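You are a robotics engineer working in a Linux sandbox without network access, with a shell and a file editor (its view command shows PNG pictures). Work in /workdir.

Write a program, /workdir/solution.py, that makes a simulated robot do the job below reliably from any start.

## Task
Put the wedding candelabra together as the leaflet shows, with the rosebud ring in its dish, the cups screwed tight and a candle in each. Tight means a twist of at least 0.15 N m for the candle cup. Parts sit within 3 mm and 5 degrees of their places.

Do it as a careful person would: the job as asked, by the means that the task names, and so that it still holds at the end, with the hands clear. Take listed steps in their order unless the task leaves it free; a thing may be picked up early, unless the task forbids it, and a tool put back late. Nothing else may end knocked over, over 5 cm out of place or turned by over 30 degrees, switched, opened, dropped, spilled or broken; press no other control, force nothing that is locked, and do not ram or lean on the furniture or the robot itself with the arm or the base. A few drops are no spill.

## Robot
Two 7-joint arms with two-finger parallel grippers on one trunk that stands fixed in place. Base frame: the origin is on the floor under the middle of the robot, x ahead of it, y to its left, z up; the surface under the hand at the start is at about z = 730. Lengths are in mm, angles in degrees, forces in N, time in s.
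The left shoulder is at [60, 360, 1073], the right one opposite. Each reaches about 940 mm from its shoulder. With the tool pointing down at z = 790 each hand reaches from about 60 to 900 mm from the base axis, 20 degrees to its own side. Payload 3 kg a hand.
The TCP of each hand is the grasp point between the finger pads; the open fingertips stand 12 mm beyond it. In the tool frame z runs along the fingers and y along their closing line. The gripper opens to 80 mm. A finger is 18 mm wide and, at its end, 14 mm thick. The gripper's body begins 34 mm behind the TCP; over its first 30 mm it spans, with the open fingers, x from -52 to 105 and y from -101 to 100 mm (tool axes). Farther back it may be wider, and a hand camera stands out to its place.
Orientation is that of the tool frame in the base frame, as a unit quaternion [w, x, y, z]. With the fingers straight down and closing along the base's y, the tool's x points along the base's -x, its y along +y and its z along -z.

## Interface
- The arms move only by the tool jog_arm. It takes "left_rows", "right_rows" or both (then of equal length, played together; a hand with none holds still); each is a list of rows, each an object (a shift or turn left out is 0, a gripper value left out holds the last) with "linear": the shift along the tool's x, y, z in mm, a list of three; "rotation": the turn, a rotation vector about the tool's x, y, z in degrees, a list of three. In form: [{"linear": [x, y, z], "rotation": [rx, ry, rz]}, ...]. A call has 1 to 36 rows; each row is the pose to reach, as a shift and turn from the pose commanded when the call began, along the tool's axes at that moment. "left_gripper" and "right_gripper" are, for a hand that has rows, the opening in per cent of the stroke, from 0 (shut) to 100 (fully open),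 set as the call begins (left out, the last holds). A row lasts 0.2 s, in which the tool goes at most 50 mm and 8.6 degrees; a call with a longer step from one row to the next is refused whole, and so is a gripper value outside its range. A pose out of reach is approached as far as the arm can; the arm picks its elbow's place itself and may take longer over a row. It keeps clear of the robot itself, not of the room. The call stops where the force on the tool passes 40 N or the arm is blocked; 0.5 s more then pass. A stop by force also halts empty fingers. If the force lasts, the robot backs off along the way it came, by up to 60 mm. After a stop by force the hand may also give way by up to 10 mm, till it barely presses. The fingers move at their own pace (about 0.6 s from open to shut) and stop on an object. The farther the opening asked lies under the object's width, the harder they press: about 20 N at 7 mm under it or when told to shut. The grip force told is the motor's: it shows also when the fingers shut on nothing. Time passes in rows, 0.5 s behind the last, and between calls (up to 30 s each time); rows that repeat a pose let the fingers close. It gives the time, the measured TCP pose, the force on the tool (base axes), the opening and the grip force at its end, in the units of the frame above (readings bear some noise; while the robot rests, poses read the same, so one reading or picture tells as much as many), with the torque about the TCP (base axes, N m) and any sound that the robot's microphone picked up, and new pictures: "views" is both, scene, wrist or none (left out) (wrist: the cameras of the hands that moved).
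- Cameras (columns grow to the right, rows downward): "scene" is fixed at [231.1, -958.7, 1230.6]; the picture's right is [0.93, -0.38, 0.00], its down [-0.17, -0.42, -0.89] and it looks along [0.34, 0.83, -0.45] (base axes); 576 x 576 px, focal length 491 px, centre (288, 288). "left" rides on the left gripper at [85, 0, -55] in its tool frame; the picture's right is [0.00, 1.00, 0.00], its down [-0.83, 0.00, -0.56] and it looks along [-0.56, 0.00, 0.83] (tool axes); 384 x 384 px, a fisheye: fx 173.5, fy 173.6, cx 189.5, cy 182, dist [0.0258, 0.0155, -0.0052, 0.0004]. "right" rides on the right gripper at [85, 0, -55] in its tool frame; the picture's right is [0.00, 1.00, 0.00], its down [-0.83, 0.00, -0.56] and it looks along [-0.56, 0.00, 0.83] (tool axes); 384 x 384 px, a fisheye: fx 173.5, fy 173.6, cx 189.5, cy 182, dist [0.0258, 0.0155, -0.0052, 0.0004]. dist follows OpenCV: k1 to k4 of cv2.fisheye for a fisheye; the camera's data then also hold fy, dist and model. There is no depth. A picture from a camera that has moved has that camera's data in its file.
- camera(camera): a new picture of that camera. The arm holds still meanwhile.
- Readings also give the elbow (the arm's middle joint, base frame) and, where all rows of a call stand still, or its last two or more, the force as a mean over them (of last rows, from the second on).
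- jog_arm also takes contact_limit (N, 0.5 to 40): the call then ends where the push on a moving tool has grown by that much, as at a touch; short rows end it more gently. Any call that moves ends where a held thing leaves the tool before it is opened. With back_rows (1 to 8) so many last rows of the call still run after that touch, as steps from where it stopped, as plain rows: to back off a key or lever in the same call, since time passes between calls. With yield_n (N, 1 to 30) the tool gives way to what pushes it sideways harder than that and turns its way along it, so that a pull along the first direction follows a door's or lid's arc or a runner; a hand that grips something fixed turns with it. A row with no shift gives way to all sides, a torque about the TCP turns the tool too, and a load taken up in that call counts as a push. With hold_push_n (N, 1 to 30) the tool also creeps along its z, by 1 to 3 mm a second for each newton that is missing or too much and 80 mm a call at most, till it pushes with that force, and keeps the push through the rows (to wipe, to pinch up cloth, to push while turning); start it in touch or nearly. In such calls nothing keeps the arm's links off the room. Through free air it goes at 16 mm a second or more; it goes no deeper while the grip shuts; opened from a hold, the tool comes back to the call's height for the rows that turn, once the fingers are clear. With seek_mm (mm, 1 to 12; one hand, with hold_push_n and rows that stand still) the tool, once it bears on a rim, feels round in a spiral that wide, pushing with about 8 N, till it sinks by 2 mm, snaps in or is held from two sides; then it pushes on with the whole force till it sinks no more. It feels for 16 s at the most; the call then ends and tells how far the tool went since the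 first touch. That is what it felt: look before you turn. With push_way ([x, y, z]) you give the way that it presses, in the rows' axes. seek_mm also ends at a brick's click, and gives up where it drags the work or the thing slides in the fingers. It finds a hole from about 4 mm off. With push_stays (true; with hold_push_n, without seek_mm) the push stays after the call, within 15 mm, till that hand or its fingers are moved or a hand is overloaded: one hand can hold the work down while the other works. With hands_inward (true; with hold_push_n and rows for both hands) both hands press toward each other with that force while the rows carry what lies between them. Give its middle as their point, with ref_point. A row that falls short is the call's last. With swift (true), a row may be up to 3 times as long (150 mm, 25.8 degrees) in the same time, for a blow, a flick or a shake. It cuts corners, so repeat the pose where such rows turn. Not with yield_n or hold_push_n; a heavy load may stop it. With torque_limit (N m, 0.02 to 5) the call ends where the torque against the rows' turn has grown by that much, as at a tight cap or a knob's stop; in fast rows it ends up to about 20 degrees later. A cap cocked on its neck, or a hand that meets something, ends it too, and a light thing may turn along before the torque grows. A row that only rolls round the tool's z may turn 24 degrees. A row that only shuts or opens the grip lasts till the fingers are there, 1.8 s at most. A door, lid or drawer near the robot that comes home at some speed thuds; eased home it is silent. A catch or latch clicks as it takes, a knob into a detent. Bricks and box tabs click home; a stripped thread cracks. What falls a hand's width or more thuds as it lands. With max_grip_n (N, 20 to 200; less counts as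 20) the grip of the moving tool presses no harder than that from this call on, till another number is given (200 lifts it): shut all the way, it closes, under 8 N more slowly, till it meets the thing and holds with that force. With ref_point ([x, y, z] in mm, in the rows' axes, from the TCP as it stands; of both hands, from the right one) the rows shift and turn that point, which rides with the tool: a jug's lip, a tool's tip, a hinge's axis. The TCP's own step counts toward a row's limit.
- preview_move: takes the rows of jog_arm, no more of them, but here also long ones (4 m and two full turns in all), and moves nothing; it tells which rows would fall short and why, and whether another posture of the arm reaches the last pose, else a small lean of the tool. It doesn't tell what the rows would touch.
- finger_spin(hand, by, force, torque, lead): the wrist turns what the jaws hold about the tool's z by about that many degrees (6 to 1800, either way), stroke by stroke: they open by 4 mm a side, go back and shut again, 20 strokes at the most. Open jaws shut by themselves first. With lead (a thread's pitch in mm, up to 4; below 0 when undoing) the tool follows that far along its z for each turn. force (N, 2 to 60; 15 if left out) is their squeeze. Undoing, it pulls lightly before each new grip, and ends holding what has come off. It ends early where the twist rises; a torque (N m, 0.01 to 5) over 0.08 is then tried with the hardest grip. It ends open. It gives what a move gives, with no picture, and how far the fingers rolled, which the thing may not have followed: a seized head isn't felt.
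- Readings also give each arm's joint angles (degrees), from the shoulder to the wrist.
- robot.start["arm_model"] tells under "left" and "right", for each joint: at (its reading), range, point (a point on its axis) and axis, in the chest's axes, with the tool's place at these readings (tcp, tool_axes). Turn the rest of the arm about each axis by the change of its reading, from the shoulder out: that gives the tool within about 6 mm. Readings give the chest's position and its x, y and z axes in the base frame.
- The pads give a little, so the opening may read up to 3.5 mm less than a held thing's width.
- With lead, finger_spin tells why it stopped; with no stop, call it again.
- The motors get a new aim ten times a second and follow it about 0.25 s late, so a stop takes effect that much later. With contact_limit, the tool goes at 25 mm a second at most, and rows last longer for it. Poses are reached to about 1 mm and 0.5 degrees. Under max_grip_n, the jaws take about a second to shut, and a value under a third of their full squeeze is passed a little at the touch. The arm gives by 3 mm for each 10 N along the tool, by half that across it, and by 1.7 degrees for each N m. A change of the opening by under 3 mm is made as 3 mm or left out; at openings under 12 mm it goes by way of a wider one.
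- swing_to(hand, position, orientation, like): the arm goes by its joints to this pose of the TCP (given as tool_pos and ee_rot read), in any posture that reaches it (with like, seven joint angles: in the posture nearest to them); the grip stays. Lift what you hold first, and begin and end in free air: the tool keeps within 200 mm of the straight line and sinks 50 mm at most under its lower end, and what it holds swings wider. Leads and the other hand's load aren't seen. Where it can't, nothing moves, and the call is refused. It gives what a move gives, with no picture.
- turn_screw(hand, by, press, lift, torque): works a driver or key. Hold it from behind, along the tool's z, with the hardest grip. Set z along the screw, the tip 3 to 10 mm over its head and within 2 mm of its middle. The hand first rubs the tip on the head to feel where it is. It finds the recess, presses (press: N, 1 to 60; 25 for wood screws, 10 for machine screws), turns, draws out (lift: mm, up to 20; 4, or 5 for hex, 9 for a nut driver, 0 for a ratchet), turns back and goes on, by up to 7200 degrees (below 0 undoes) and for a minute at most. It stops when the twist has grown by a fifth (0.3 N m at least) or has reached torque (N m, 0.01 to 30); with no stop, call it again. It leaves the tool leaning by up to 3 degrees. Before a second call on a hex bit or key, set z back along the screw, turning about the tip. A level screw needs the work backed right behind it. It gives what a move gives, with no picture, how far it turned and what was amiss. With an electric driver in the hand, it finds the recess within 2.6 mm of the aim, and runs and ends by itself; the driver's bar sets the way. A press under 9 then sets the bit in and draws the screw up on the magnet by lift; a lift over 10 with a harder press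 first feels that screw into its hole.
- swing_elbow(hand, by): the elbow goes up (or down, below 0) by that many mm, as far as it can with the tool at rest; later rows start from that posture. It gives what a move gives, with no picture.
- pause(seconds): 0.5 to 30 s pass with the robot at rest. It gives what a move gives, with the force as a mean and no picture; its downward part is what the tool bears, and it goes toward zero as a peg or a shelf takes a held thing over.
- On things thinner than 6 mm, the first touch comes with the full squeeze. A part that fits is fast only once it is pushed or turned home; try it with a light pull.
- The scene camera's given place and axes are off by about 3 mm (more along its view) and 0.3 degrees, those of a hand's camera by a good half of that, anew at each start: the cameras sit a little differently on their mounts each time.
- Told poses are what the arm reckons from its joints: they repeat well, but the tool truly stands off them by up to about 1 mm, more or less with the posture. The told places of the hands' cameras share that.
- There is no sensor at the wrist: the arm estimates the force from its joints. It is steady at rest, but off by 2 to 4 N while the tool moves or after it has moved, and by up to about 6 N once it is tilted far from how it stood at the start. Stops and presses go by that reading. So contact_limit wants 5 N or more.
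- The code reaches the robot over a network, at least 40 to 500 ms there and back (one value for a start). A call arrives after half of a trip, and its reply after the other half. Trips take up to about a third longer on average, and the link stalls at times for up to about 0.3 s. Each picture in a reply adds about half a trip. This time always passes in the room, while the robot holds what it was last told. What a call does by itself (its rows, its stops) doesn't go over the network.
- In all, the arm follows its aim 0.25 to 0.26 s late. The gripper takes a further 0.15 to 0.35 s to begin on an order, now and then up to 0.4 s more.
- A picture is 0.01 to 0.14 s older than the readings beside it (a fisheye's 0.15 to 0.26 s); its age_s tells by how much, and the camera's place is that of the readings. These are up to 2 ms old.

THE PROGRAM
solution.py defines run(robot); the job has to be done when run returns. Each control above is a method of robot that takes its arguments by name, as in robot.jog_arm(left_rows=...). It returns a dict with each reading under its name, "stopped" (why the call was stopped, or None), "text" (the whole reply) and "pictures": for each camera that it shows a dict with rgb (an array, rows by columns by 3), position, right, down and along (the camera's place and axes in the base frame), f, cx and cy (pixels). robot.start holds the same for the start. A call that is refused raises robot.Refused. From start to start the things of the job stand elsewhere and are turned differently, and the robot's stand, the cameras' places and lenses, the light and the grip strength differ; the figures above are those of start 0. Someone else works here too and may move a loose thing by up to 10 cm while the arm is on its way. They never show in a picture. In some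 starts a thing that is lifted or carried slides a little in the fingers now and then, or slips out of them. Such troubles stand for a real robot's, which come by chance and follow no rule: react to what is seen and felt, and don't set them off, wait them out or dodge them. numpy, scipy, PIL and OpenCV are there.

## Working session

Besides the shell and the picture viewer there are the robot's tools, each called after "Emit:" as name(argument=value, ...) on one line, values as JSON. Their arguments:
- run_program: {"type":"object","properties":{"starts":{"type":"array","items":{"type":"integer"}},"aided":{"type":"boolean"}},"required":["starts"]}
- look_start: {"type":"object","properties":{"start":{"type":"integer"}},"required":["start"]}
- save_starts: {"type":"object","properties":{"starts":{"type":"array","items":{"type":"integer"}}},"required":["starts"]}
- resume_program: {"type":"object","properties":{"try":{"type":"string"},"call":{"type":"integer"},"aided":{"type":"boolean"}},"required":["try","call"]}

Start 0 reads:
time_s: 0.0
left_tool_pos: [673.1, -16.4, 980.0]
left_ee_rot: [0.001, 0.0, 1.0, -0.001]
left_wrist_force: [0.0, 0.0, 0.0]
left_moment: [0.0, 0.0, 0.0]
left_grip_width: 80.0
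left_grip_force: 0.0
left_joint angles: [34.9, 35.5, -4.4, 80.8, 2.8, 63.7, 30.0]
left_elbow: [269.0, 222.1, 1283.0]
right_tool_pos: [433.1, -412.1, 1050.8]
right_ee_rot: [0.0, -0.002, 1.0, 0.0]
right_wrist_force: [0.0, 0.0, 0.0]
right_moment: [0.0, 0.0, 0.0]
right_grip_width: 80.0
right_grip_force: 0.1
right_joint angles: [-7.5, -29.1, -0.4, 150.8, -0.2, 58.3, -8.0]
right_elbow: [-21.0, -349.9, 1389.0]
chest position: [0.1, 0.1, 1072.9]
chest axes: [[1.0, 0.0, 0.0], [0.0, 1.0, 0.0], [0.0, 0.0, 1.0]]
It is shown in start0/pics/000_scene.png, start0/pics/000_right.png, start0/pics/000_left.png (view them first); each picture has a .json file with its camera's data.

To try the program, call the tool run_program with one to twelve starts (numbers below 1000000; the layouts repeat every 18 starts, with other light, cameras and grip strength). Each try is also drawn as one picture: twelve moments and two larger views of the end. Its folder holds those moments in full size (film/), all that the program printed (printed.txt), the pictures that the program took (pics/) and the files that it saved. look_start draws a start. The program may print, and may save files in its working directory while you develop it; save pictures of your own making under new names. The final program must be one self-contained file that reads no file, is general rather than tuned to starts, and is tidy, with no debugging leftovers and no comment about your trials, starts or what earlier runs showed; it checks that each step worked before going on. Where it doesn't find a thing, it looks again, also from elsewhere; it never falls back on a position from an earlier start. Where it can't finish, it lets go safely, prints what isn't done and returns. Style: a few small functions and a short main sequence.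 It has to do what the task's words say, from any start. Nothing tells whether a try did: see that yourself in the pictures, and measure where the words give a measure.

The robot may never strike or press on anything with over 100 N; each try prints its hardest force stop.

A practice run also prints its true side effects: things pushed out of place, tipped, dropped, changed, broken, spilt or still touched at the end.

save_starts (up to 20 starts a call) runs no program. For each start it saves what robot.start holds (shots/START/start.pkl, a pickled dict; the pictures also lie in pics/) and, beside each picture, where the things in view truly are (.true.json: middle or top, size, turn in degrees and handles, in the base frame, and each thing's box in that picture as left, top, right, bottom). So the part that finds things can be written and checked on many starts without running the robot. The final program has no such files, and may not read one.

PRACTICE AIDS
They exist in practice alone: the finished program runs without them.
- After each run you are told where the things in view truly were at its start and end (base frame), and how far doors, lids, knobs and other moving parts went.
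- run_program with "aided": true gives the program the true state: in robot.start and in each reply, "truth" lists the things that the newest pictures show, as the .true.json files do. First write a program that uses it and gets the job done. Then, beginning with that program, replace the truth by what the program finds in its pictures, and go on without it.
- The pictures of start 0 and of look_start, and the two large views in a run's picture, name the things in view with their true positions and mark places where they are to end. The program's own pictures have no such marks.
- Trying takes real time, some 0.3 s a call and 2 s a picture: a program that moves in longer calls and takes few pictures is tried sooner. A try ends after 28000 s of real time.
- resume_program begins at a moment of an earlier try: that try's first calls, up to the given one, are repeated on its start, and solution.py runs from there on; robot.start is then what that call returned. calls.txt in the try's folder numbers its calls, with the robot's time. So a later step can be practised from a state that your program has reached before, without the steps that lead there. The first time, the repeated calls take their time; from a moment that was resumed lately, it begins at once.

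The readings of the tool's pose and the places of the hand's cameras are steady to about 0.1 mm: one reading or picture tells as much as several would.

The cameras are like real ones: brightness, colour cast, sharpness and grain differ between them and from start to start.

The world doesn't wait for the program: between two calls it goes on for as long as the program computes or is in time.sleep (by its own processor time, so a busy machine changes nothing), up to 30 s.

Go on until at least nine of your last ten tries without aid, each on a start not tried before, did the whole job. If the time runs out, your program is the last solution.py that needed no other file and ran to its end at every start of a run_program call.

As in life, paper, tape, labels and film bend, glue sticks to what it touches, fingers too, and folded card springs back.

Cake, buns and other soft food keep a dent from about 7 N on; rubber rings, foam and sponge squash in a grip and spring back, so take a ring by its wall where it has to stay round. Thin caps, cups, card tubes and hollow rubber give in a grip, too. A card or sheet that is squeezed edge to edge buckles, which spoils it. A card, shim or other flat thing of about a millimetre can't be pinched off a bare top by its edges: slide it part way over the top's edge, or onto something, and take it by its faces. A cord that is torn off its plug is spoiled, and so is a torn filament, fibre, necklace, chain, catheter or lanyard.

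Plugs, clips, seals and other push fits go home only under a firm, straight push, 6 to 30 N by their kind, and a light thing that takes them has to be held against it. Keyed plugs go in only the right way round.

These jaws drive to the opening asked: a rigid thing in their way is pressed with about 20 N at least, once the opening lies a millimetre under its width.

```bash
cd /workdir; ls -laR . | head -50; for f in start0/pics/*.json; do echo $f; cat $f; echo; done; nproc; free -g; python3 -V
```

```text
.:
total 16
drwxr-xr-x  4 agent agent 4096 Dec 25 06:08 .
drwxr-xr-x 22 root  root  4096 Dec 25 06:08 ..
drwxr-xr-x  2 agent agent 4096 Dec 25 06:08 pics
drwxr-xr-x  3 agent agent 4096 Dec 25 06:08 start0

./pics:
total 8
drwxr-xr-x 2 agent agent 4096 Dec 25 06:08 .
drwxr-xr-x 4 agent agent 4096 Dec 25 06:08 ..

./start0:
total 12
drwxr-xr-x 3 agent agent 4096 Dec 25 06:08 .
drwxr-xr-x 4 agent agent 4096 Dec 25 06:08 ..
drwxr-xr-x 2 agent agent 4096 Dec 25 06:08 pics

./start0/pics:
total 932
drwxr-xr-x 2 agent agent   4096 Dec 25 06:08 .
drwxr-xr-x 3 agent agent   4096 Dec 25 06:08 ..
-rw-r--r-- 1 agent agent    271 Jan  1  1970 000_left.json
-rw-r--r-- 1 agent agent 202780 Jan  1  1970 000_left.png
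-rw-r--r-- 1 agent agent    270 Jan  1  1970 000_right.json
-rw-r--r-- 1 agent agent 198528 Jan  1  1970 000_right.png
-rw-r--r-- 1 agent agent    197 Jan  1  1970 000_scene.json
-rw-r--r-- 1 agent agent 525560 Jan  1  1970 000_scene.png
start0/pics/000_left.json
{"position": [587.8, -16.8, 1035.1], "right": [-0.0004, 1.0, -0.0006], "down": [0.8269, 0.0006, 0.5622], "along": [0.5622, -0.0002, -0.8269], "f": 173.5, "cx": 189.5, "cy": 182.0, "fy": 173.6, "dist": [0.0258, 0.0155, -0.0052, 0.0004], "model": "fisheye", "age_s": 0.175}
start0/pics/000_right.json
{"position": [348.8, -412.4, 1105.6], "right": [-0.0035, 1.0, 0.0008], "down": [0.8269, 0.0025, 0.5624], "along": [0.5624, 0.0026, -0.8269], "f": 173.5, "cx": 189.5, "cy": 182.0, "fy": 173.6, "dist": [0.0258, 0.0155, -0.0052, 0.0004], "model": "fisheye", "age_s": 0.164}
start0/pics/000_scene.json
{"position": [231.1, -958.7, 1230.6], "right": [0.9264, -0.3765, 0.0], "down": [-0.1701, -0.4185, -0.8921], "along": [0.3359, 0.8265, -0.4518], "f": 491.3, "cx": 288.0, "cy": 288.0, "age_s": 0.119}
2
               total        used        free      shared  buff/cache   available
Mem:               3           0           3           0           0           3
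Swap:              0           0           0
Python 3.13.15
```

View /workdir/start0/pics/000_scene.png

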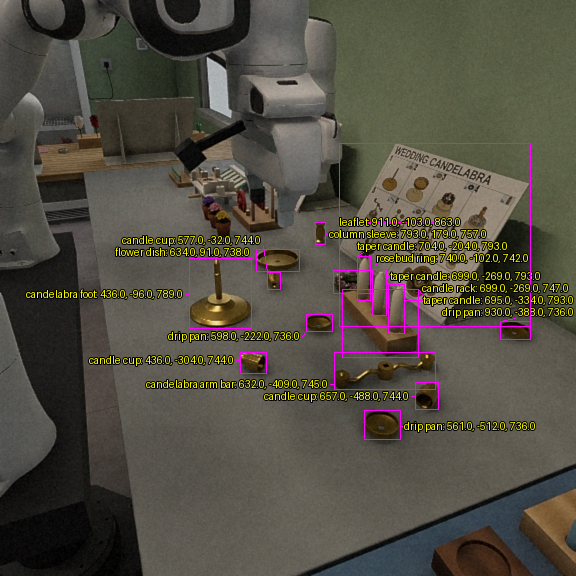

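View /workdir/start0/pics/000_left.png

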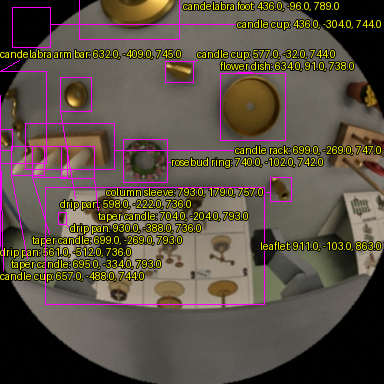

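View /workdir/start0/pics/000_right.png

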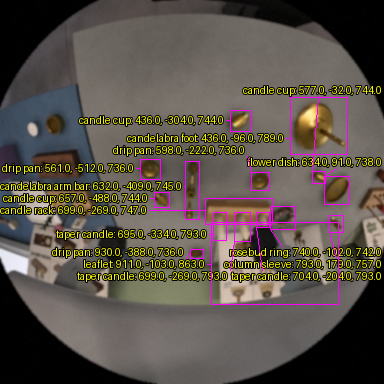

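Emit:
save_starts(starts=[0,1,2,3,4,5,6,7,8,9,10,11,12,13,14,15,16,17])

```text
shots/0: start.pkl, pics/000_scene.true.json, pics/000_right.true.json, pics/000_left.true.json
shots/1: start.pkl, pics/000_scene.true.json, pics/000_right.true.json, pics/000_left.true.json
shots/2: start.pkl, pics/000_scene.true.json, pics/000_right.true.json, pics/000_left.true.json
shots/3: start.pkl, pics/000_scene.true.json, pics/000_right.true.json, pics/000_left.true.json
shots/4: start.pkl, pics/000_scene.true.json, pics/000_right.true.json, pics/000_left.true.json
shots/5: start.pkl, pics/000_scene.true.json, pics/000_right.true.json, pics/000_left.true.json
shots/6: start.pkl, pics/000_scene.true.json, pics/000_right.true.json, pics/000_left.true.json
shots/7: start.pkl, pics/000_scene.true.json, pics/000_right.true.json, pics/000_left.true.json
shots/8: start.pkl, pics/000_scene.true.json, pics/000_right.true.json, pics/000_left.true.json
shots/9: start.pkl, pics/000_scene.true.json, pics/000_right.true.json, pics/000_left.true.json
shots/10: start.pkl, pics/000_scene.true.json, pics/000_right.true.json, pics/000_left.true.json
shots/11: start.pkl, pics/000_scene.true.json, pics/000_right.true.json, pics/000_left.true.json
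shots/12: start.pkl, pics/000_scene.true.json, pics/000_right.true.json, pics/000_left.true.json
shots/13: start.pkl, pics/000_scene.true.json, pics/000_right.true.json, pics/000_left.true.json
shots/14: start.pkl, pics/000_scene.true.json, pics/000_right.true.json, pics/000_left.true.json
shots/15: start.pkl, pics/000_scene.true.json, pics/000_right.true.json, pics/000_left.true.json
shots/16: start.pkl, pics/000_scene.true.json, pics/000_right.true.json, pics/000_left.true.json
shots/17: start.pkl, pics/000_scene.true.json, pics/000_right.true.json, pics/000_left.true.json
```

```bash
cd /workdir; ls -R shots/0; cat shots/0/pics/000_scene.true.json; python3 -c "
import pickle
s=pickle.load(open('shots/0/start.pkl','rb'))
for k,v in s.items():
    if k=='pictures':
        for c,p in v.items(): print(c,{a:(b if a!='rgb' else b.shape) for a,b in p.items()})
    else: print(k,':',v)
"; pip list 2>/dev/null; which gcc g++ cc
```

```text
shots/0:
pics
start.pkl

shots/0/pics:
000_left.json
000_left.png
000_left.true.json
000_right.json
000_right.png
000_right.true.json
000_scene.json
000_scene.png
000_scene.true.json
{"time_s": 0.0, "things": [{"name": "candelabra foot", "centre": [436.0, -96.0, 789.0], "size": [127.0, 127.0, 119.0], "yaw": -65.0, "tilt": 0, "foot_top_z": [730.0, 849.0], "box": [189, 258, 251, 328]}, {"name": "flower dish", "centre": [634.0, 91.0, 738.0], "size": [107.0, 107.0, 16.0], "yaw": -15.0, "tilt": 0, "foot_top_z": [730.0, 746.0], "box": [256, 249, 299, 271]}, {"name": "rosebud ring", "centre": [740.0, -102.0, 742.0], "size": [90.0, 90.0, 25.0], "yaw": 15.0, "tilt": 0, "foot_top_z": [730.0, 755.0], "box": [333, 270, 372, 293]}, {"name": "column sleeve", "centre": [793.0, 179.0, 757.0], "size": [28.0, 28.0, 54.0], "yaw": 163.0, "tilt": 0, "foot_top_z":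 [730.0, 784.0], "box": [315, 222, 325, 244]}, {"name": "candelabra arm bar", "centre": [632.0, -409.0, 745.0], "size": [181.0, 25.0, 30.0], "yaw": -4.0, "tilt": 0, "foot_top_z": [730.0, 760.0], "box": [334, 352, 435, 389]}, {"name": "drip pan", "centre": [598.0, -222.0, 736.0], "size": [50.0, 50.0, 12.0], "yaw": 60.0, "tilt": 0, "foot_top_z": [730.0, 742.0], "box": [306, 314, 332, 331]}, {"name": "taper candle", "centre": [704.0, -204.0, 793.0], "size": [21.0, 21.0, 110.0], "yaw": -94.0, "tilt": 0, "foot_top_z": [738.0, 848.0], "box": [357, 256, 370, 300]}, {"name": "drip pan", "centre": [930.0, -388.0, 736.0], "size": [50.0, 50.0, 12.0], "yaw": 155.0, "tilt": 0, "foot_top_z": [730.0, 742.0], "box": [500, 321, 530, 339]}, {"name": "taper candle", "centre": [699.0, -269.0, 793.0], "size": [21.0, 21.0, 110.0], "yaw": -94.0, "tilt": 0, "foot_top_z": [738.0, 848.0], "box": [372, 269, 386, 315]}, {"name": "drip pan", "centre": [561.0, -512.0, 736.0], "size": [50.0, 50.0, 12.0], "yaw": 44.0, "tilt": 0, "foot_top_z": [730.0, 742.0], "box": [364, 410, 400, 439]}, {"name": "taper candle", "centre": [695.0, -334.0, 793.0], "size": [21.0, 21.0, 110.0], "yaw": -94.0, "tilt": 0, "foot_top_z": [738.0, 848.0], "box": [388, 284, 404, 333]}, {"name": "candle cup", "centre": [436.0, -304.0, 744.0], "size": [29.0, 29.0, 36.0], "yaw": 159.0, "tilt": 90, "foot_top_z": [730.0, 759.0], "box": [240, 352, 266, 373]}, {"name": "candle cup", "centre": [657.0, -488.0, 744.0], "size": [29.0, 29.0, 36.0], "yaw": 37.0, "tilt": 90, "foot_top_z": [730.0, 759.0], "box": [415, 382, 438, 409]}, {"name": "candle cup", "centre": [577.0, -32.0, 744.0], "size": [29.0, 29.0, 36.0], "yaw": -108.0, "tilt": 90, "foot_top_z": [730.0, 759.0], "box": [267, 272, 280, 289]}, {"name": "leaflet", "centre": [911.0, -103.0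, 863.0], "size": [420.0, 193.0, 265.0], "yaw": -89.0, "tilt": 0, "foot_top_z": [730.0, 995.0], "box": [339, 143, 530, 326]}, {"name": "candle rack", "centre": [699.0, -269.0, 747.0], "size": [190.0, 60.0, 34.0], "yaw": -94.0, "tilt": 0, "foot_top_z": [730.0, 764.0], "box": [342, 289, 418, 357]}]}stopped : None
text : time_s: 0.0
left_tool_pos: [673.1, -16.4, 980.0]
left_ee_rot: [0.001, 0.0, 1.0, -0.001]
left_wrist_force: [0.0, 0.0, 0.0]
left_moment: [0.0, 0.0, 0.0]
left_grip_width: 80.0
left_grip_force: 0.0
left_joint angles: [34.9, 35.5, -4.4, 80.8, 2.8, 63.7, 30.0]
left_elbow: [269.0, 222.1, 1283.0]
right_tool_pos: [433.1, -412.1, 1050.8]
right_ee_rot: [0.0, -0.002, 1.0, 0.0]
right_wrist_force: [0.0, 0.0, 0.0]
right_moment: [0.0, 0.0, 0.0]
right_grip_width: 80.0
right_grip_force: 0.1
right_joint angles: [-7.5, -29.1, -0.4, 150.8, -0.2, 58.3, -8.0]
right_elbow: [-21.0, -349.9, 1389.0]
chest position: [0.1, 0.1, 1072.9]
chest axes: [[1.0, 0.0, 0.0], [0.0, 1.0, 0.0], [0.0, 0.0, 1.0]]
time_s : 0.0
left_tool_pos : [673.1, -16.4, 980.0]
left_ee_rot : [0.001, 0.0, 1.0, -0.001]
left_wrist_force : [0.0, 0.0, 0.0]
left_moment : [0.0, 0.0, 0.0]
left_grip_width : 80.0
left_grip_force : 0.0
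left_joint angles : [34.9, 35.5, -4.4, 80.8, 2.8, 63.7, 30.0]
left_elbow : [269.0, 222.1, 1283.0]
right_tool_pos : [433.1, -412.1, 1050.8]
right_ee_rot : [0.0, -0.002, 1.0, 0.0]
right_wrist_force : [0.0, 0.0, 0.0]
right_moment : [0.0, 0.0, 0.0]
right_grip_width : 80.0
right_grip_force : 0.1
right_joint angles : [-7.5, -29.1, -0.4, 150.8, -0.2, 58.3, -8.0]
right_elbow : [-21.0, -349.9, 1389.0]
chest position : [0.1, 0.1, 1072.9]
chest axes : [[1.0, 0.0, 0.0], [0.0, 1.0, 0.0], [0.0, 0.0, 1.0]]
scene {'position': array([ 231.1, -958.7, 1230.6]), 'right': array([ 0.9264, -0.3765,  0.    ]), 'down': array([-0.1701, -0.4185, -0.8921]), 'along': array([ 0.3359,  0.8265, -0.4518]), 'f': 491.3, 'cx': 288.0, 'cy': 288.0, 'age_s': 0.119, 'rgb': (576, 576, 3)}
right {'position': array([ 348.8, -412.4, 1105.6]), 'right': array([-3.5e-03,  1.0e+00,  8.0e-04]), 'down': array([0.8269, 0.0025, 0.5624]), 'along': array([ 0.5624,  0.0026, -0.8269]), 'f': 173.5, 'cx': 189.5, 'cy': 182.0, 'fy': 173.6, 'dist': array([ 0.0258,  0.0155, -0.0052,  0.0004]), 'model': 'fisheye', 'age_s': 0.164, 'rgb': (384, 384, 3)}
left {'position': array([ 587.8,  -16.8, 1035.1]), 'right': array([-4.e-04,  1.e+00, -6.e-04]), 'down': array([8.269e-01, 6.000e-04, 5.622e-01]), 'along': array([ 5.622e-01, -2.000e-04, -8.269e-01]), 'f': 173.5, 'cx': 189.5, 'cy': 182.0, 'fy': 173.6, 'dist': array([ 0.0258,  0.0155, -0.0052,  0.0004]), 'model': 'fisheye', 'age_s': 0.175, 'rgb': (384, 384, 3)}
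arm_model : {'left': {'at': [34.86, 35.5, -4.35, 80.8, 2.84, 63.73, 30.05], 'range': [[-164.0, 164.0], [-99.0, 99.0], [-164.0, 164.0], [6.0, 174.0], [-164.0, 164.0], [-33.0, 179.0], [-209.0, 119.0]], 'point': [[60.0, 360.0, 0.0], [60.0, 360.0, 0.0], [210.6, 255.1, 257.3], [269.1, 222.0, 209.5], [596.7, 27.6, 113.9], [596.7, 27.6, 113.9], [673.0, -16.6, 7.0]], 'axis': [[0.0, 0.0, -1.0], [0.5715, 0.8206, 0.0], [-0.4765, 0.3319, -0.8141], [0.5192, 0.8535, 0.044], [-0.7765, 0.4496, 0.4414], [0.5009, 0.8655, -0.0004], [-0.0009, 0.001, 1.0]], 'slides': [False, False, False, False, False, False, False], 'tcp': [673.1, -16.7, -93.0], 'tool_axes': [[-1.0, 0.0002, -0.0009], [0.0002, 1.0, -0.001], [0.0009, -0.001, -1.0]]}, 'right': {'at': [-7.55, -29.09, -0.41, 150.77, -0.22, 58.28, -7.95], 'range': [[-164.0, 164.0], [-99.0, 99.0], [-164.0, 164.0], [6.0, 174.0], [-164.0, 164.0], [-33.0, 179.0], [-209.0, 119.0]], 'point': [[60.0, -360.0, 0.0], [60.0, -360.0, 0.0], [-92.3, -339.8, 276.1], [-20.9, -349.9, 316.2], [345.7, -400.3, 184.8], [345.7, -400.3, 184.8], [433.0, -412.2, 77.8]], 'axis': [[0.0, 0.0, 1.0], [0.1313, 0.9913, 0.0], [-0.482, 0.0639, 0.8738], [0.1376, 0.9905, 0.0035], [0.8432, -0.1152, -0.5252], [0.1355, 0.9908, 0.0002], [0.0007, 0.0001, -1.0]], 'slides': [False, False, False, False, False, False, False], 'tcp': [433.1, -412.2, -22.2], 'tool_axes': [[-1.0, -0.0029, -0.0007], [-0.0029, 1.0, 0.0001], [0.0007, 0.0001, -1.0]]}}which: no gcc in (/usr/local/sbin:/usr/local/bin:/usr/sbin:/usr/bin:/sbin:/bin)
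which: no g++ in (/usr/local/sbin:/usr/local/bin:/usr/sbin:/usr/bin:/sbin:/bin)
which: no cc in (/usr/local/sbin:/usr/local/bin:/usr/sbin:/usr/bin:/sbin:/bin)
```

```bash
cd /workdir; python3 -c "
import importlib.metadata as m
print([(d.name,d.version) for d in m.distributions()])"
mkdir -p tmp; python3 -c "
import cv2
im=cv2.imread('shots/0/pics/000_scene.png')
cv2.imwrite('tmp/a.png',cv2.resize(im[130:450,170:550],None,fx=3.2,fy=3.2,interpolation=cv2.INTER_CUBIC))
im=cv2.imread('shots/0/pics/000_left.png')
cv2.imwrite('tmp/b.png',cv2.resize(im,None,fx=3,fy=3,interpolation=cv2.INTER_CUBIC))
"
python3 - <<'E'
import json,pickle
for s in range(18):
    d={}
    st=pickle.load(open(f'/workdir/shots/{s}/start.pkl','rb'))
    print('==',s,st['left_tool_pos'],st['right_tool_pos'],st['chest position'],st['pictures']['scene']['position'],st['pictures']['scene']['along'],st['pictures']['scene']['f'])
    for c in ['scene','left','right']:
        for t in json.load(open(f'/workdir/shots/{s}/pics/000_{c}.true.json'))['things']:
            d[(t['name'],tuple(t['centre']))]=t
    for k in sorted(d): 
        t=d[k]
        if s<6: print('  ',t['name'],t['centre'],t['size'],t['yaw'],t['tilt'],t['foot_top_z'])
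E
```

```text
[('opencv-python-headless', '4.12.0.88'), ('PyOpenGL', '3.1.10'), ('scipy', '1.16.1'), ('pillow', '12.3.0'), ('fsspec', '2024.12.0'), ('numpy', '2.3.5'), ('absl-py', '2.2.2'), ('glfw', '2.10.0'), ('mujoco', '3.10.0'), ('etils', '1.12.0'), ('typing_extensions', '4.15.0'), ('importlib_resources', '6.4.4'), ('zipp', '3.21.0')]
== 0 [673.1, -16.4, 980.0] [433.1, -412.1, 1050.8] [0.1, 0.1, 1072.9] [ 231.1 -958.7 1230.6] [ 0.3359  0.8265 -0.4518] 491.3
   candelabra arm bar [632.0, -409.0, 745.0] [181.0, 25.0, 30.0] -4.0 0 [730.0, 760.0]
   candelabra foot [436.0, -96.0, 789.0] [127.0, 127.0, 119.0] -65.0 0 [730.0, 849.0]
   candle cup [436.0, -304.0, 744.0] [29.0, 29.0, 36.0] 159.0 90 [730.0, 759.0]
   candle cup [577.0, -32.0, 744.0] [29.0, 29.0, 36.0] -108.0 90 [730.0, 759.0]
   candle cup [657.0, -488.0, 744.0] [29.0, 29.0, 36.0] 37.0 90 [730.0, 759.0]
   candle rack [699.0, -269.0, 747.0] [190.0, 60.0, 34.0] -94.0 0 [730.0, 764.0]
   column sleeve [793.0, 179.0, 757.0] [28.0, 28.0, 54.0] 163.0 0 [730.0, 784.0]
   drip pan [561.0, -512.0, 736.0] [50.0, 50.0, 12.0] 44.0 0 [730.0, 742.0]
   drip pan [598.0, -222.0, 736.0] [50.0, 50.0, 12.0] 60.0 0 [730.0, 742.0]
   drip pan [930.0, -388.0, 736.0] [50.0, 50.0, 12.0] 155.0 0 [730.0, 742.0]
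   flower dish [634.0, 91.0, 738.0] [107.0, 107.0, 16.0] -15.0 0 [730.0, 746.0]
   leaflet [911.0, -103.0, 863.0] [420.0, 193.0, 265.0] -89.0 0 [730.0, 995.0]
   rosebud ring [740.0, -102.0, 742.0] [90.0, 90.0, 25.0] 15.0 0 [730.0, 755.0]
   taper candle [695.0, -334.0, 793.0] [21.0, 21.0, 110.0] -94.0 0 [738.0, 848.0]
   taper candle [699.0, -269.0, 793.0] [21.0, 21.0, 110.0] -94.0 0 [738.0, 848.0]
   taper candle [704.0, -204.0, 793.0] [21.0, 21.0, 110.0] -94.0 0 [738.0, 848.0]
== 1 [597.2, 113.6, 1071.0] [456.0, -259.9, 980.9] [-0.0, 0.0, 1073.1] [  185.2 -1210.8  1403.4] [ 0.2853  0.8517 -0.4395] 703.7
   candelabra arm bar [570.0, -445.0, 745.0] [181.0, 25.0, 30.0] -7.0 0 [730.0, 760.0]
   candelabra foot [526.0, 37.0, 789.0] [127.0, 127.0, 119.0] -145.0 0 [730.0, 849.0]
   candle cup [600.0, -216.0, 744.0] [29.0, 29.0, 36.0] -31.0 90 [730.0, 759.0]
   candle cup [625.0, -357.0, 744.0] [29.0, 29.0, 36.0] -122.0 90 [730.0, 759.0]
   candle cup [887.0, -353.0, 744.0] [29.0, 29.0, 36.0] 84.0 90 [730.0, 759.0]
   candle rack [770.0, -191.0, 747.0] [190.0, 60.0, 34.0] -83.0 0 [730.0, 764.0]
   canopy pole [655.0, 390.0, 813.0] [10.0, 10.0, 154.0] -90.0 0 [736.0, 890.0]
   column sleeve [783.0, 228.0, 757.0] [28.0, 28.0, 54.0] 46.0 0 [730.0, 784.0]
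   drip pan [410.0, -339.0, 736.0] [50.0, 50.0, 12.0] -101.0 0 [730.0, 742.0]
   drip pan [410.0, -203.0, 736.0] [50.0, 50.0, 12.0] 81.0 0 [730.0, 742.0]
   drip pan [578.0, -115.0, 736.0] [50.0, 50.0, 12.0] 157.0 0 [730.0, 742.0]
   flower dish [658.0, 230.0, 738.0] [107.0, 107.0, 16.0] -4.0 0 [730.0, 746.0]
   rosebud ring [725.0, 85.0, 742.0] [90.0, 90.0, 25.0] -158.0 0 [730.0, 755.0]
   taper candle [762.0, -127.0, 793.0] [21.0, 21.0, 110.0] -83.0 0 [738.0, 848.0]
   taper candle [770.0, -191.0, 793.0] [21.0, 21.0, 110.0] -83.0 0 [738.0, 848.0]
   taper candle [779.0, -256.0, 793.0] [21.0, 21.0, 110.0] -83.0 0 [738.0, 848.0]
== 2 [591.9, 129.3, 980.4] [464.7, -259.7, 1052.1] [-0.1, -0.1, 1073.1] [   84.2 -1302.   1191.8] [ 0.376   0.8839 -0.2782] 734.6
   candelabra arm bar [535.0, -460.0, 745.0] [181.0, 25.0, 30.0] 126.0 0 [730.0, 760.0]
   candelabra foot [473.0, 75.0, 789.0] [127.0, 127.0, 119.0] 180.0 0 [730.0, 849.0]
   candle cup [468.0, -181.0, 744.0] [29.0, 29.0, 36.0] -57.0 90 [730.0, 759.0]
   candle cup [610.0, -25.0, 744.0] [29.0, 29.0, 36.0] 91.0 90 [730.0, 759.0]
   candle cup [671.0, -418.0, 744.0] [29.0, 29.0, 36.0] -56.0 90 [730.0, 759.0]
   canopy pole [655.0, 290.0, 813.0] [10.0, 10.0, 154.0] -90.0 0 [736.0, 890.0]
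   column sleeve [758.0, -14.0, 757.0] [28.0, 28.0, 54.0] -21.0 0 [730.0, 784.0]
   drip pan [561.0, -216.0, 736.0] [50.0, 50.0, 12.0] -74.0 0 [730.0, 742.0]
   drip pan [696.0, -531.0, 736.0] [50.0, 50.0, 12.0] -96.0 0 [730.0, 742.0]
   drip pan [837.0, -418.0, 736.0] [50.0, 50.0, 12.0] 43.0 0 [730.0, 742.0]
   flower dish [643.0, 143.0, 738.0] [107.0, 107.0, 16.0] 71.0 0 [730.0, 746.0]
   rosebud ring [402.0, -60.0, 742.0] [90.0, 90.0, 25.0] -166.0 0 [730.0, 755.0]
   taper candle [671.0, -284.0, 793.0] [21.0, 21.0, 110.0] -100.0 0 [738.0, 848.0]
   taper candle [682.0, -220.0, 793.0] [21.0, 21.0, 110.0] -100.0 0 [738.0, 848.0]
   taper candle [693.0, -156.0, 793.0] [21.0, 21.0, 110.0] -100.0 0 [738.0, 848.0]
   yellow potted plant [560.0, 274.0, 766.0] [46.0, 46.0, 72.0] -90.0 0 [730.0, 802.0]
== 3 [601.3, 273.5, 1044.6] [496.7, -191.2, 1020.9] [-0.0, -0.1, 1073.1] [  -8.6  717.2 1072.7] [ 0.6906 -0.6755 -0.2585] 623.1
   candelabra arm bar [598.0, -370.0, 745.0] [181.0, 25.0, 30.0] -58.0 0 [730.0, 760.0]
   candelabra foot [706.0, 124.0, 789.0] [127.0, 127.0, 119.0] 145.0 0 [730.0, 849.0]
   candle cup [487.0, 122.0, 744.0] [29.0, 29.0, 36.0] 75.0 90 [730.0, 759.0]
   candle cup [528.0, 11.0, 744.0] [29.0, 29.0, 36.0] 178.0 90 [730.0, 759.0]
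   candle cup [632.0, -197.0, 744.0] [29.0, 29.0, 36.0] 77.0 90 [730.0, 759.0]
   canopy pole [655.0, 490.0, 813.0] [10.0, 10.0, 154.0] -90.0 0 [736.0, 890.0]
   canopy pole [715.0, 490.0, 813.0] [10.0, 10.0, 154.0] -90.0 0 [736.0, 890.0]
   column sleeve [473.0, 212.0, 757.0] [28.0, 28.0, 54.0] 149.0 0 [730.0, 784.0]
   drip pan [385.0, -71.0, 736.0] [50.0, 50.0, 12.0] 9.0 0 [730.0, 742.0]
   drip pan [641.0, -57.0, 736.0] [50.0, 50.0, 12.0] -121.0 0 [730.0, 742.0]
   drip pan [852.0, -231.0, 736.0] [50.0, 50.0, 12.0] 136.0 0 [730.0, 742.0]
   flower dish [519.0, 354.0, 738.0] [107.0, 107.0, 16.0] -174.0 0 [730.0, 746.0]
   rosebud ring [732.0, 319.0, 742.0] [90.0, 90.0, 25.0] 118.0 0 [730.0, 755.0]
   taper candle [756.0, -228.0, 793.0] [21.0, 21.0, 110.0] -94.0 0 [738.0, 848.0]
   taper candle [760.0, -163.0, 793.0] [21.0, 21.0, 110.0] -94.0 0 [738.0, 848.0]
   taper candle [764.0, -98.0, 793.0] [21.0, 21.0, 110.0] -94.0 0 [738.0, 848.0]
== 4 [590.7, 250.1, 978.5] [631.6, -280.1, 1010.4] [-0.0, 0.0, 1072.9] [ 163.8 -881.4 1203.2] [ 0.4345  0.8055 -0.4029] 643.6
   candelabra arm bar [633.0, -441.0, 745.0] [181.0, 25.0, 30.0] 116.0 0 [730.0, 760.0]
   candelabra foot [564.0, 10.0, 789.0] [127.0, 127.0, 119.0] -87.0 0 [730.0, 849.0]
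   candle cup [452.0, 85.0, 744.0] [29.0, 29.0, 36.0] 130.0 90 [730.0, 759.0]
   candle cup [480.0, -114.0, 744.0] [29.0, 29.0, 36.0] -169.0 90 [730.0, 759.0]
   candle cup [744.0, 33.0, 744.0] [29.0, 29.0, 36.0] -23.0 90 [730.0, 759.0]
   canopy pole [655.0, 390.0, 813.0] [10.0, 10.0, 154.0] -90.0 0 [736.0, 890.0]
   column sleeve [594.0, 289.0, 757.0] [28.0, 28.0, 54.0] 173.0 0 [730.0, 784.0]
   drip pan [439.0, -250.0, 736.0] [50.0, 50.0, 12.0] 163.0 0 [730.0, 742.0]
   drip pan [576.0, -263.0, 736.0] [50.0, 50.0, 12.0] 172.0 0 [730.0, 742.0]
   drip pan [877.0, -290.0, 736.0] [50.0, 50.0, 12.0] -5.0 0 [730.0, 742.0]
   flower dish [571.0, 163.0, 738.0] [107.0, 107.0, 16.0] -109.0 0 [730.0, 746.0]
   rosebud ring [717.0, 142.0, 742.0] [90.0, 90.0, 25.0] 34.0 0 [730.0, 755.0]
   taper candle [667.0, -125.0, 793.0] [21.0, 21.0, 110.0] -74.0 0 [738.0, 848.0]
   taper candle [685.0, -188.0, 793.0] [21.0, 21.0, 110.0] -74.0 0 [738.0, 848.0]
   taper candle [703.0, -250.0, 793.0] [21.0, 21.0, 110.0] -74.0 0 [738.0, 848.0]
   yellow potted plant [560.0, 374.0, 766.0] [46.0, 46.0, 72.0] -90.0 0 [730.0, 802.0]
== 5 [589.3, 264.3, 1033.9] [518.5, -254.4, 1055.4] [-0.0, -0.1, 1073.2] [  21.7  691.2 1159.3] [ 0.6686 -0.6671 -0.3286] 665.3
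   candelabra arm bar [514.0, -293.0, 745.0] [181.0, 25.0, 30.0] 178.0 0 [730.0, 760.0]
   candelabra foot [592.0, 33.0, 789.0] [127.0, 127.0, 119.0] -94.0 0 [730.0, 849.0]
   candle cup [484.0, -22.0, 744.0] [29.0, 29.0, 36.0] 21.0 90 [730.0, 759.0]
   candle cup [708.0, 18.0, 744.0] [29.0, 29.0, 36.0] -87.0 90 [730.0, 759.0]
   candle cup [714.0, -86.0, 744.0] [29.0, 29.0, 36.0] 161.0 90 [730.0, 759.0]
   canopy pole [705.0, 440.0, 813.0] [10.0, 10.0, 154.0] -90.0 0 [736.0, 890.0]
   column sleeve [477.0, 284.0, 757.0] [28.0, 28.0, 54.0] -5.0 0 [730.0, 784.0]
   drip pan [601.0, -145.0, 736.0] [50.0, 50.0, 12.0] 62.0 0 [730.0, 742.0]
   drip pan [719.0, -154.0, 736.0] [50.0, 50.0, 12.0] -173.0 0 [730.0, 742.0]
   drip pan [753.0, 115.0, 736.0] [50.0, 50.0, 12.0] 48.0 0 [730.0, 742.0]
   flower dish [609.0, 223.0, 738.0] [107.0, 107.0, 16.0] -114.0 0 [730.0, 746.0]
   rosebud ring [744.0, 306.0, 742.0] [90.0, 90.0, 25.0] 90.0 0 [730.0, 755.0]
   taper candle [819.0, -219.0, 793.0] [21.0, 21.0, 110.0] -93.0 0 [738.0, 848.0]
   taper candle [822.0, -154.0, 793.0] [21.0, 21.0, 110.0] -93.0 0 [738.0, 848.0]
   taper candle [826.0, -89.0, 793.0] [21.0, 21.0, 110.0] -93.0 0 [738.0, 848.0]
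   yellow potted plant [610.0, 424.0, 766.0] [46.0, 46.0, 72.0] -90.0 0 [730.0, 802.0]
== 6 [483.0, 45.0, 997.1] [478.5, -340.4, 1028.7] [0.0, -0.1, 1072.9] [   43.6 -1206.3  1291.9] [ 0.4925  0.7893 -0.3666] 791.3
== 7 [649.0, 123.2, 1006.6] [462.3, -335.7, 1083.0] [-0.0, 0.1, 1073.1] [ 141.9 -751.6 1206.5] [ 0.4425  0.7848 -0.434 ] 584.2
== 8 [603.5, 147.4, 1039.7] [477.2, -244.4, 1022.0] [-0.1, 0.0, 1073.0] [ 165.4 -985.2 1251.9] [ 0.3863  0.8337 -0.3946] 600.0
== 9 [530.2, 177.7, 1034.6] [370.5, -642.1, 1001.6] [-0.0, -0.1, 1073.1] [ 315.9  818.3 1094.7] [ 0.2605 -0.9223 -0.2854] 478.7
== 10 [474.3, 196.7, 1016.9] [345.0, -667.2, 1002.4] [0.2, -0.0, 1072.9] [ 256.8  824.2 1208.7] [ 0.3912 -0.8464 -0.3615] 488.5
== 11 [480.2, 68.4, 1043.6] [448.6, -283.4, 1035.2] [-0.0, 0.0, 1072.9] [ -75.9  985.  1442.4] [ 0.4825 -0.7555 -0.4431] 791.3
== 12 [560.0, 150.1, 1028.0] [540.3, -309.9, 1069.8] [0.0, -0.2, 1073.0] [ 117.3 -817.2 1073.9] [ 0.5396  0.8069 -0.2404] 562.6
== 13 [559.5, 305.6, 1012.8] [619.0, -316.1, 1004.6] [0.1, 0.2, 1072.8] [  36.8 -723.1 1114.6] [ 0.6442  0.7135 -0.2756] 584.7
== 14 [468.1, 218.4, 1013.6] [610.0, -161.3, 1028.5] [0.1, 0.2, 1072.9] [ 349.9  859.4 1139.9] [ 0.3341 -0.8822 -0.3317] 590.6
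== 15 [628.3, 230.2, 1058.1] [632.2, -221.2, 1070.5] [0.3, 0.1, 1073.0] [ 420.2 -925.6 1192.7] [ 0.2944  0.8563 -0.4244] 654.5
== 16 [606.9, 245.4, 1073.5] [503.7, -274.8, 1070.3] [-0.2, -0.1, 1073.0] [ 479.5 -934.3 1070.3] [ 0.1545  0.9577 -0.2428] 561.9
== 17 [617.1, 211.5, 1046.6] [623.9, -256.0, 1009.6] [0.1, -0.4, 1073.2] [ 222.2  781.6 1255.9] [ 0.3467 -0.7822 -0.5177] 597.5
```

View /workdir/tmp/a.png

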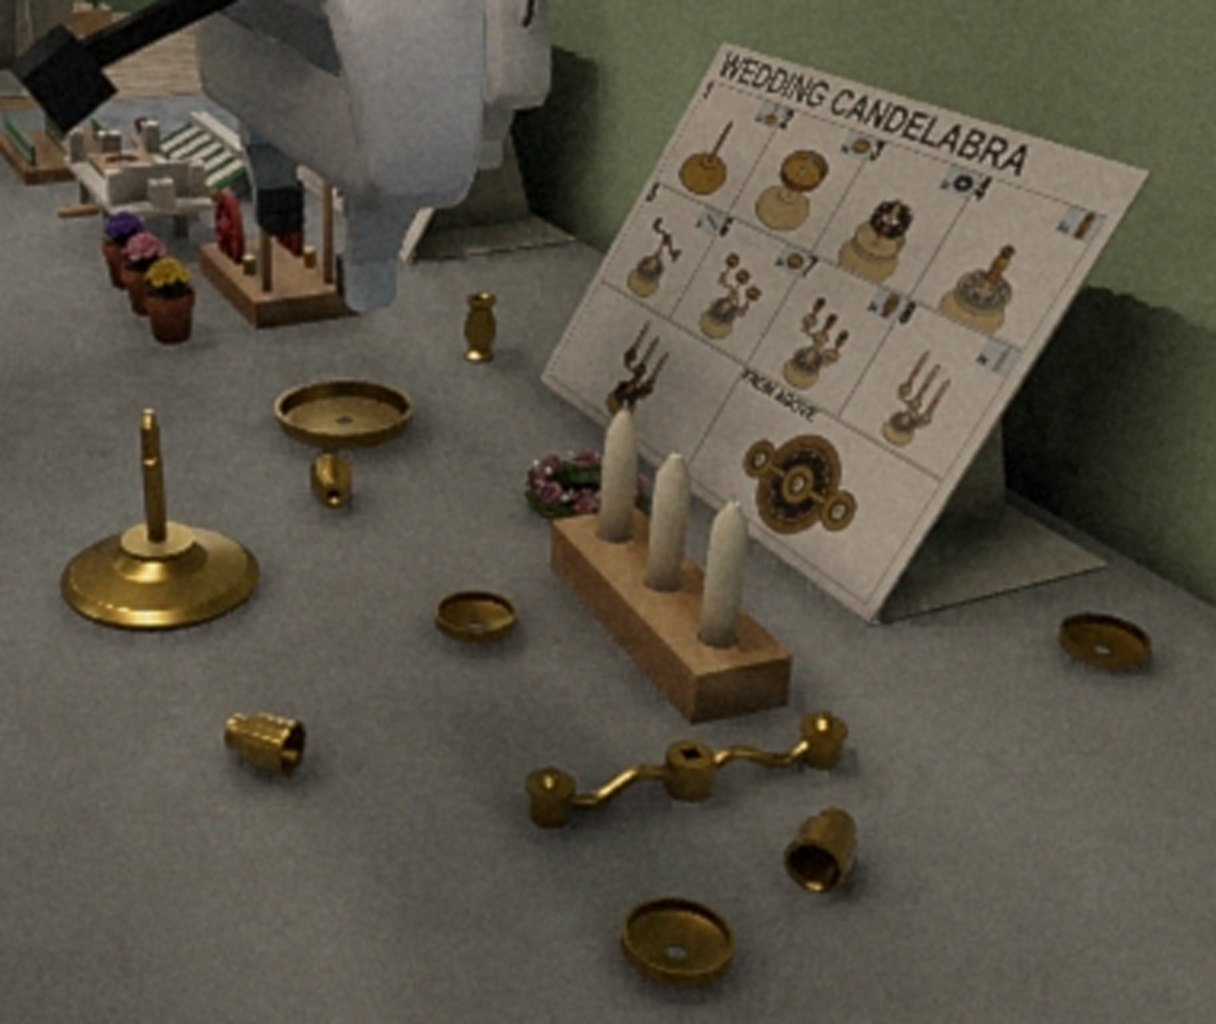

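View /workdir/tmp/b.png

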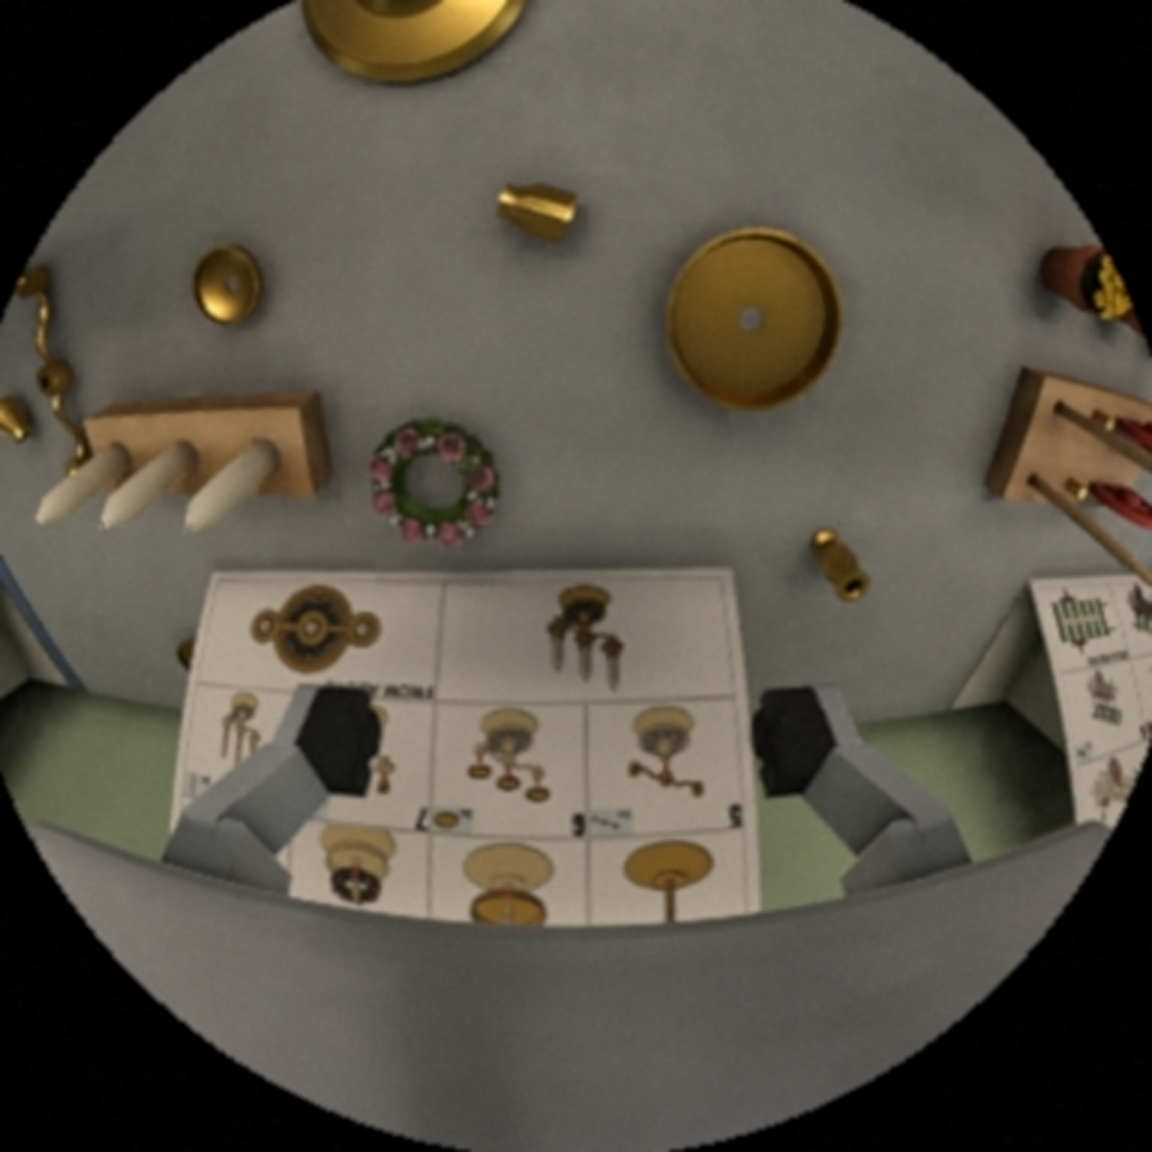

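```bash
cd /workdir; python3 - <<'E'
import cv2,numpy as np
for k in range(2):
    ims=[cv2.imread(f'shots/{s}/pics/000_scene.png') for s in range(9*k,9*k+9)]
    print([i.shape for i in ims])
    ims=[cv2.resize(i,(576,576)) for i in ims]
    cv2.imwrite(f'tmp/m{k}.png',np.vstack([np.hstack(ims[3*r:3*r+3]) for r in range(3)]))
ims=[cv2.imread(f'shots/{s}/pics/000_right.png') for s in range(18)]+[cv2.imread(f'shots/{s}/pics/000_left.png') for s in range(2)]
cv2.imwrite(f'tmp/m2.png',np.vstack([np.hstack(ims[5*r:5*r+5]) for r in range(4)]))
E
```

```text
[(576, 576, 3), (576, 576, 3), (576, 576, 3), (576, 576, 3), (576, 576, 3), (576, 576, 3), (576, 576, 3), (576, 576, 3), (576, 576, 3)]
[(576, 576, 3), (576, 576, 3), (576, 576, 3), (576, 576, 3), (576, 576, 3), (576, 576, 3), (576, 576, 3), (576, 576, 3), (576, 576, 3)]
```

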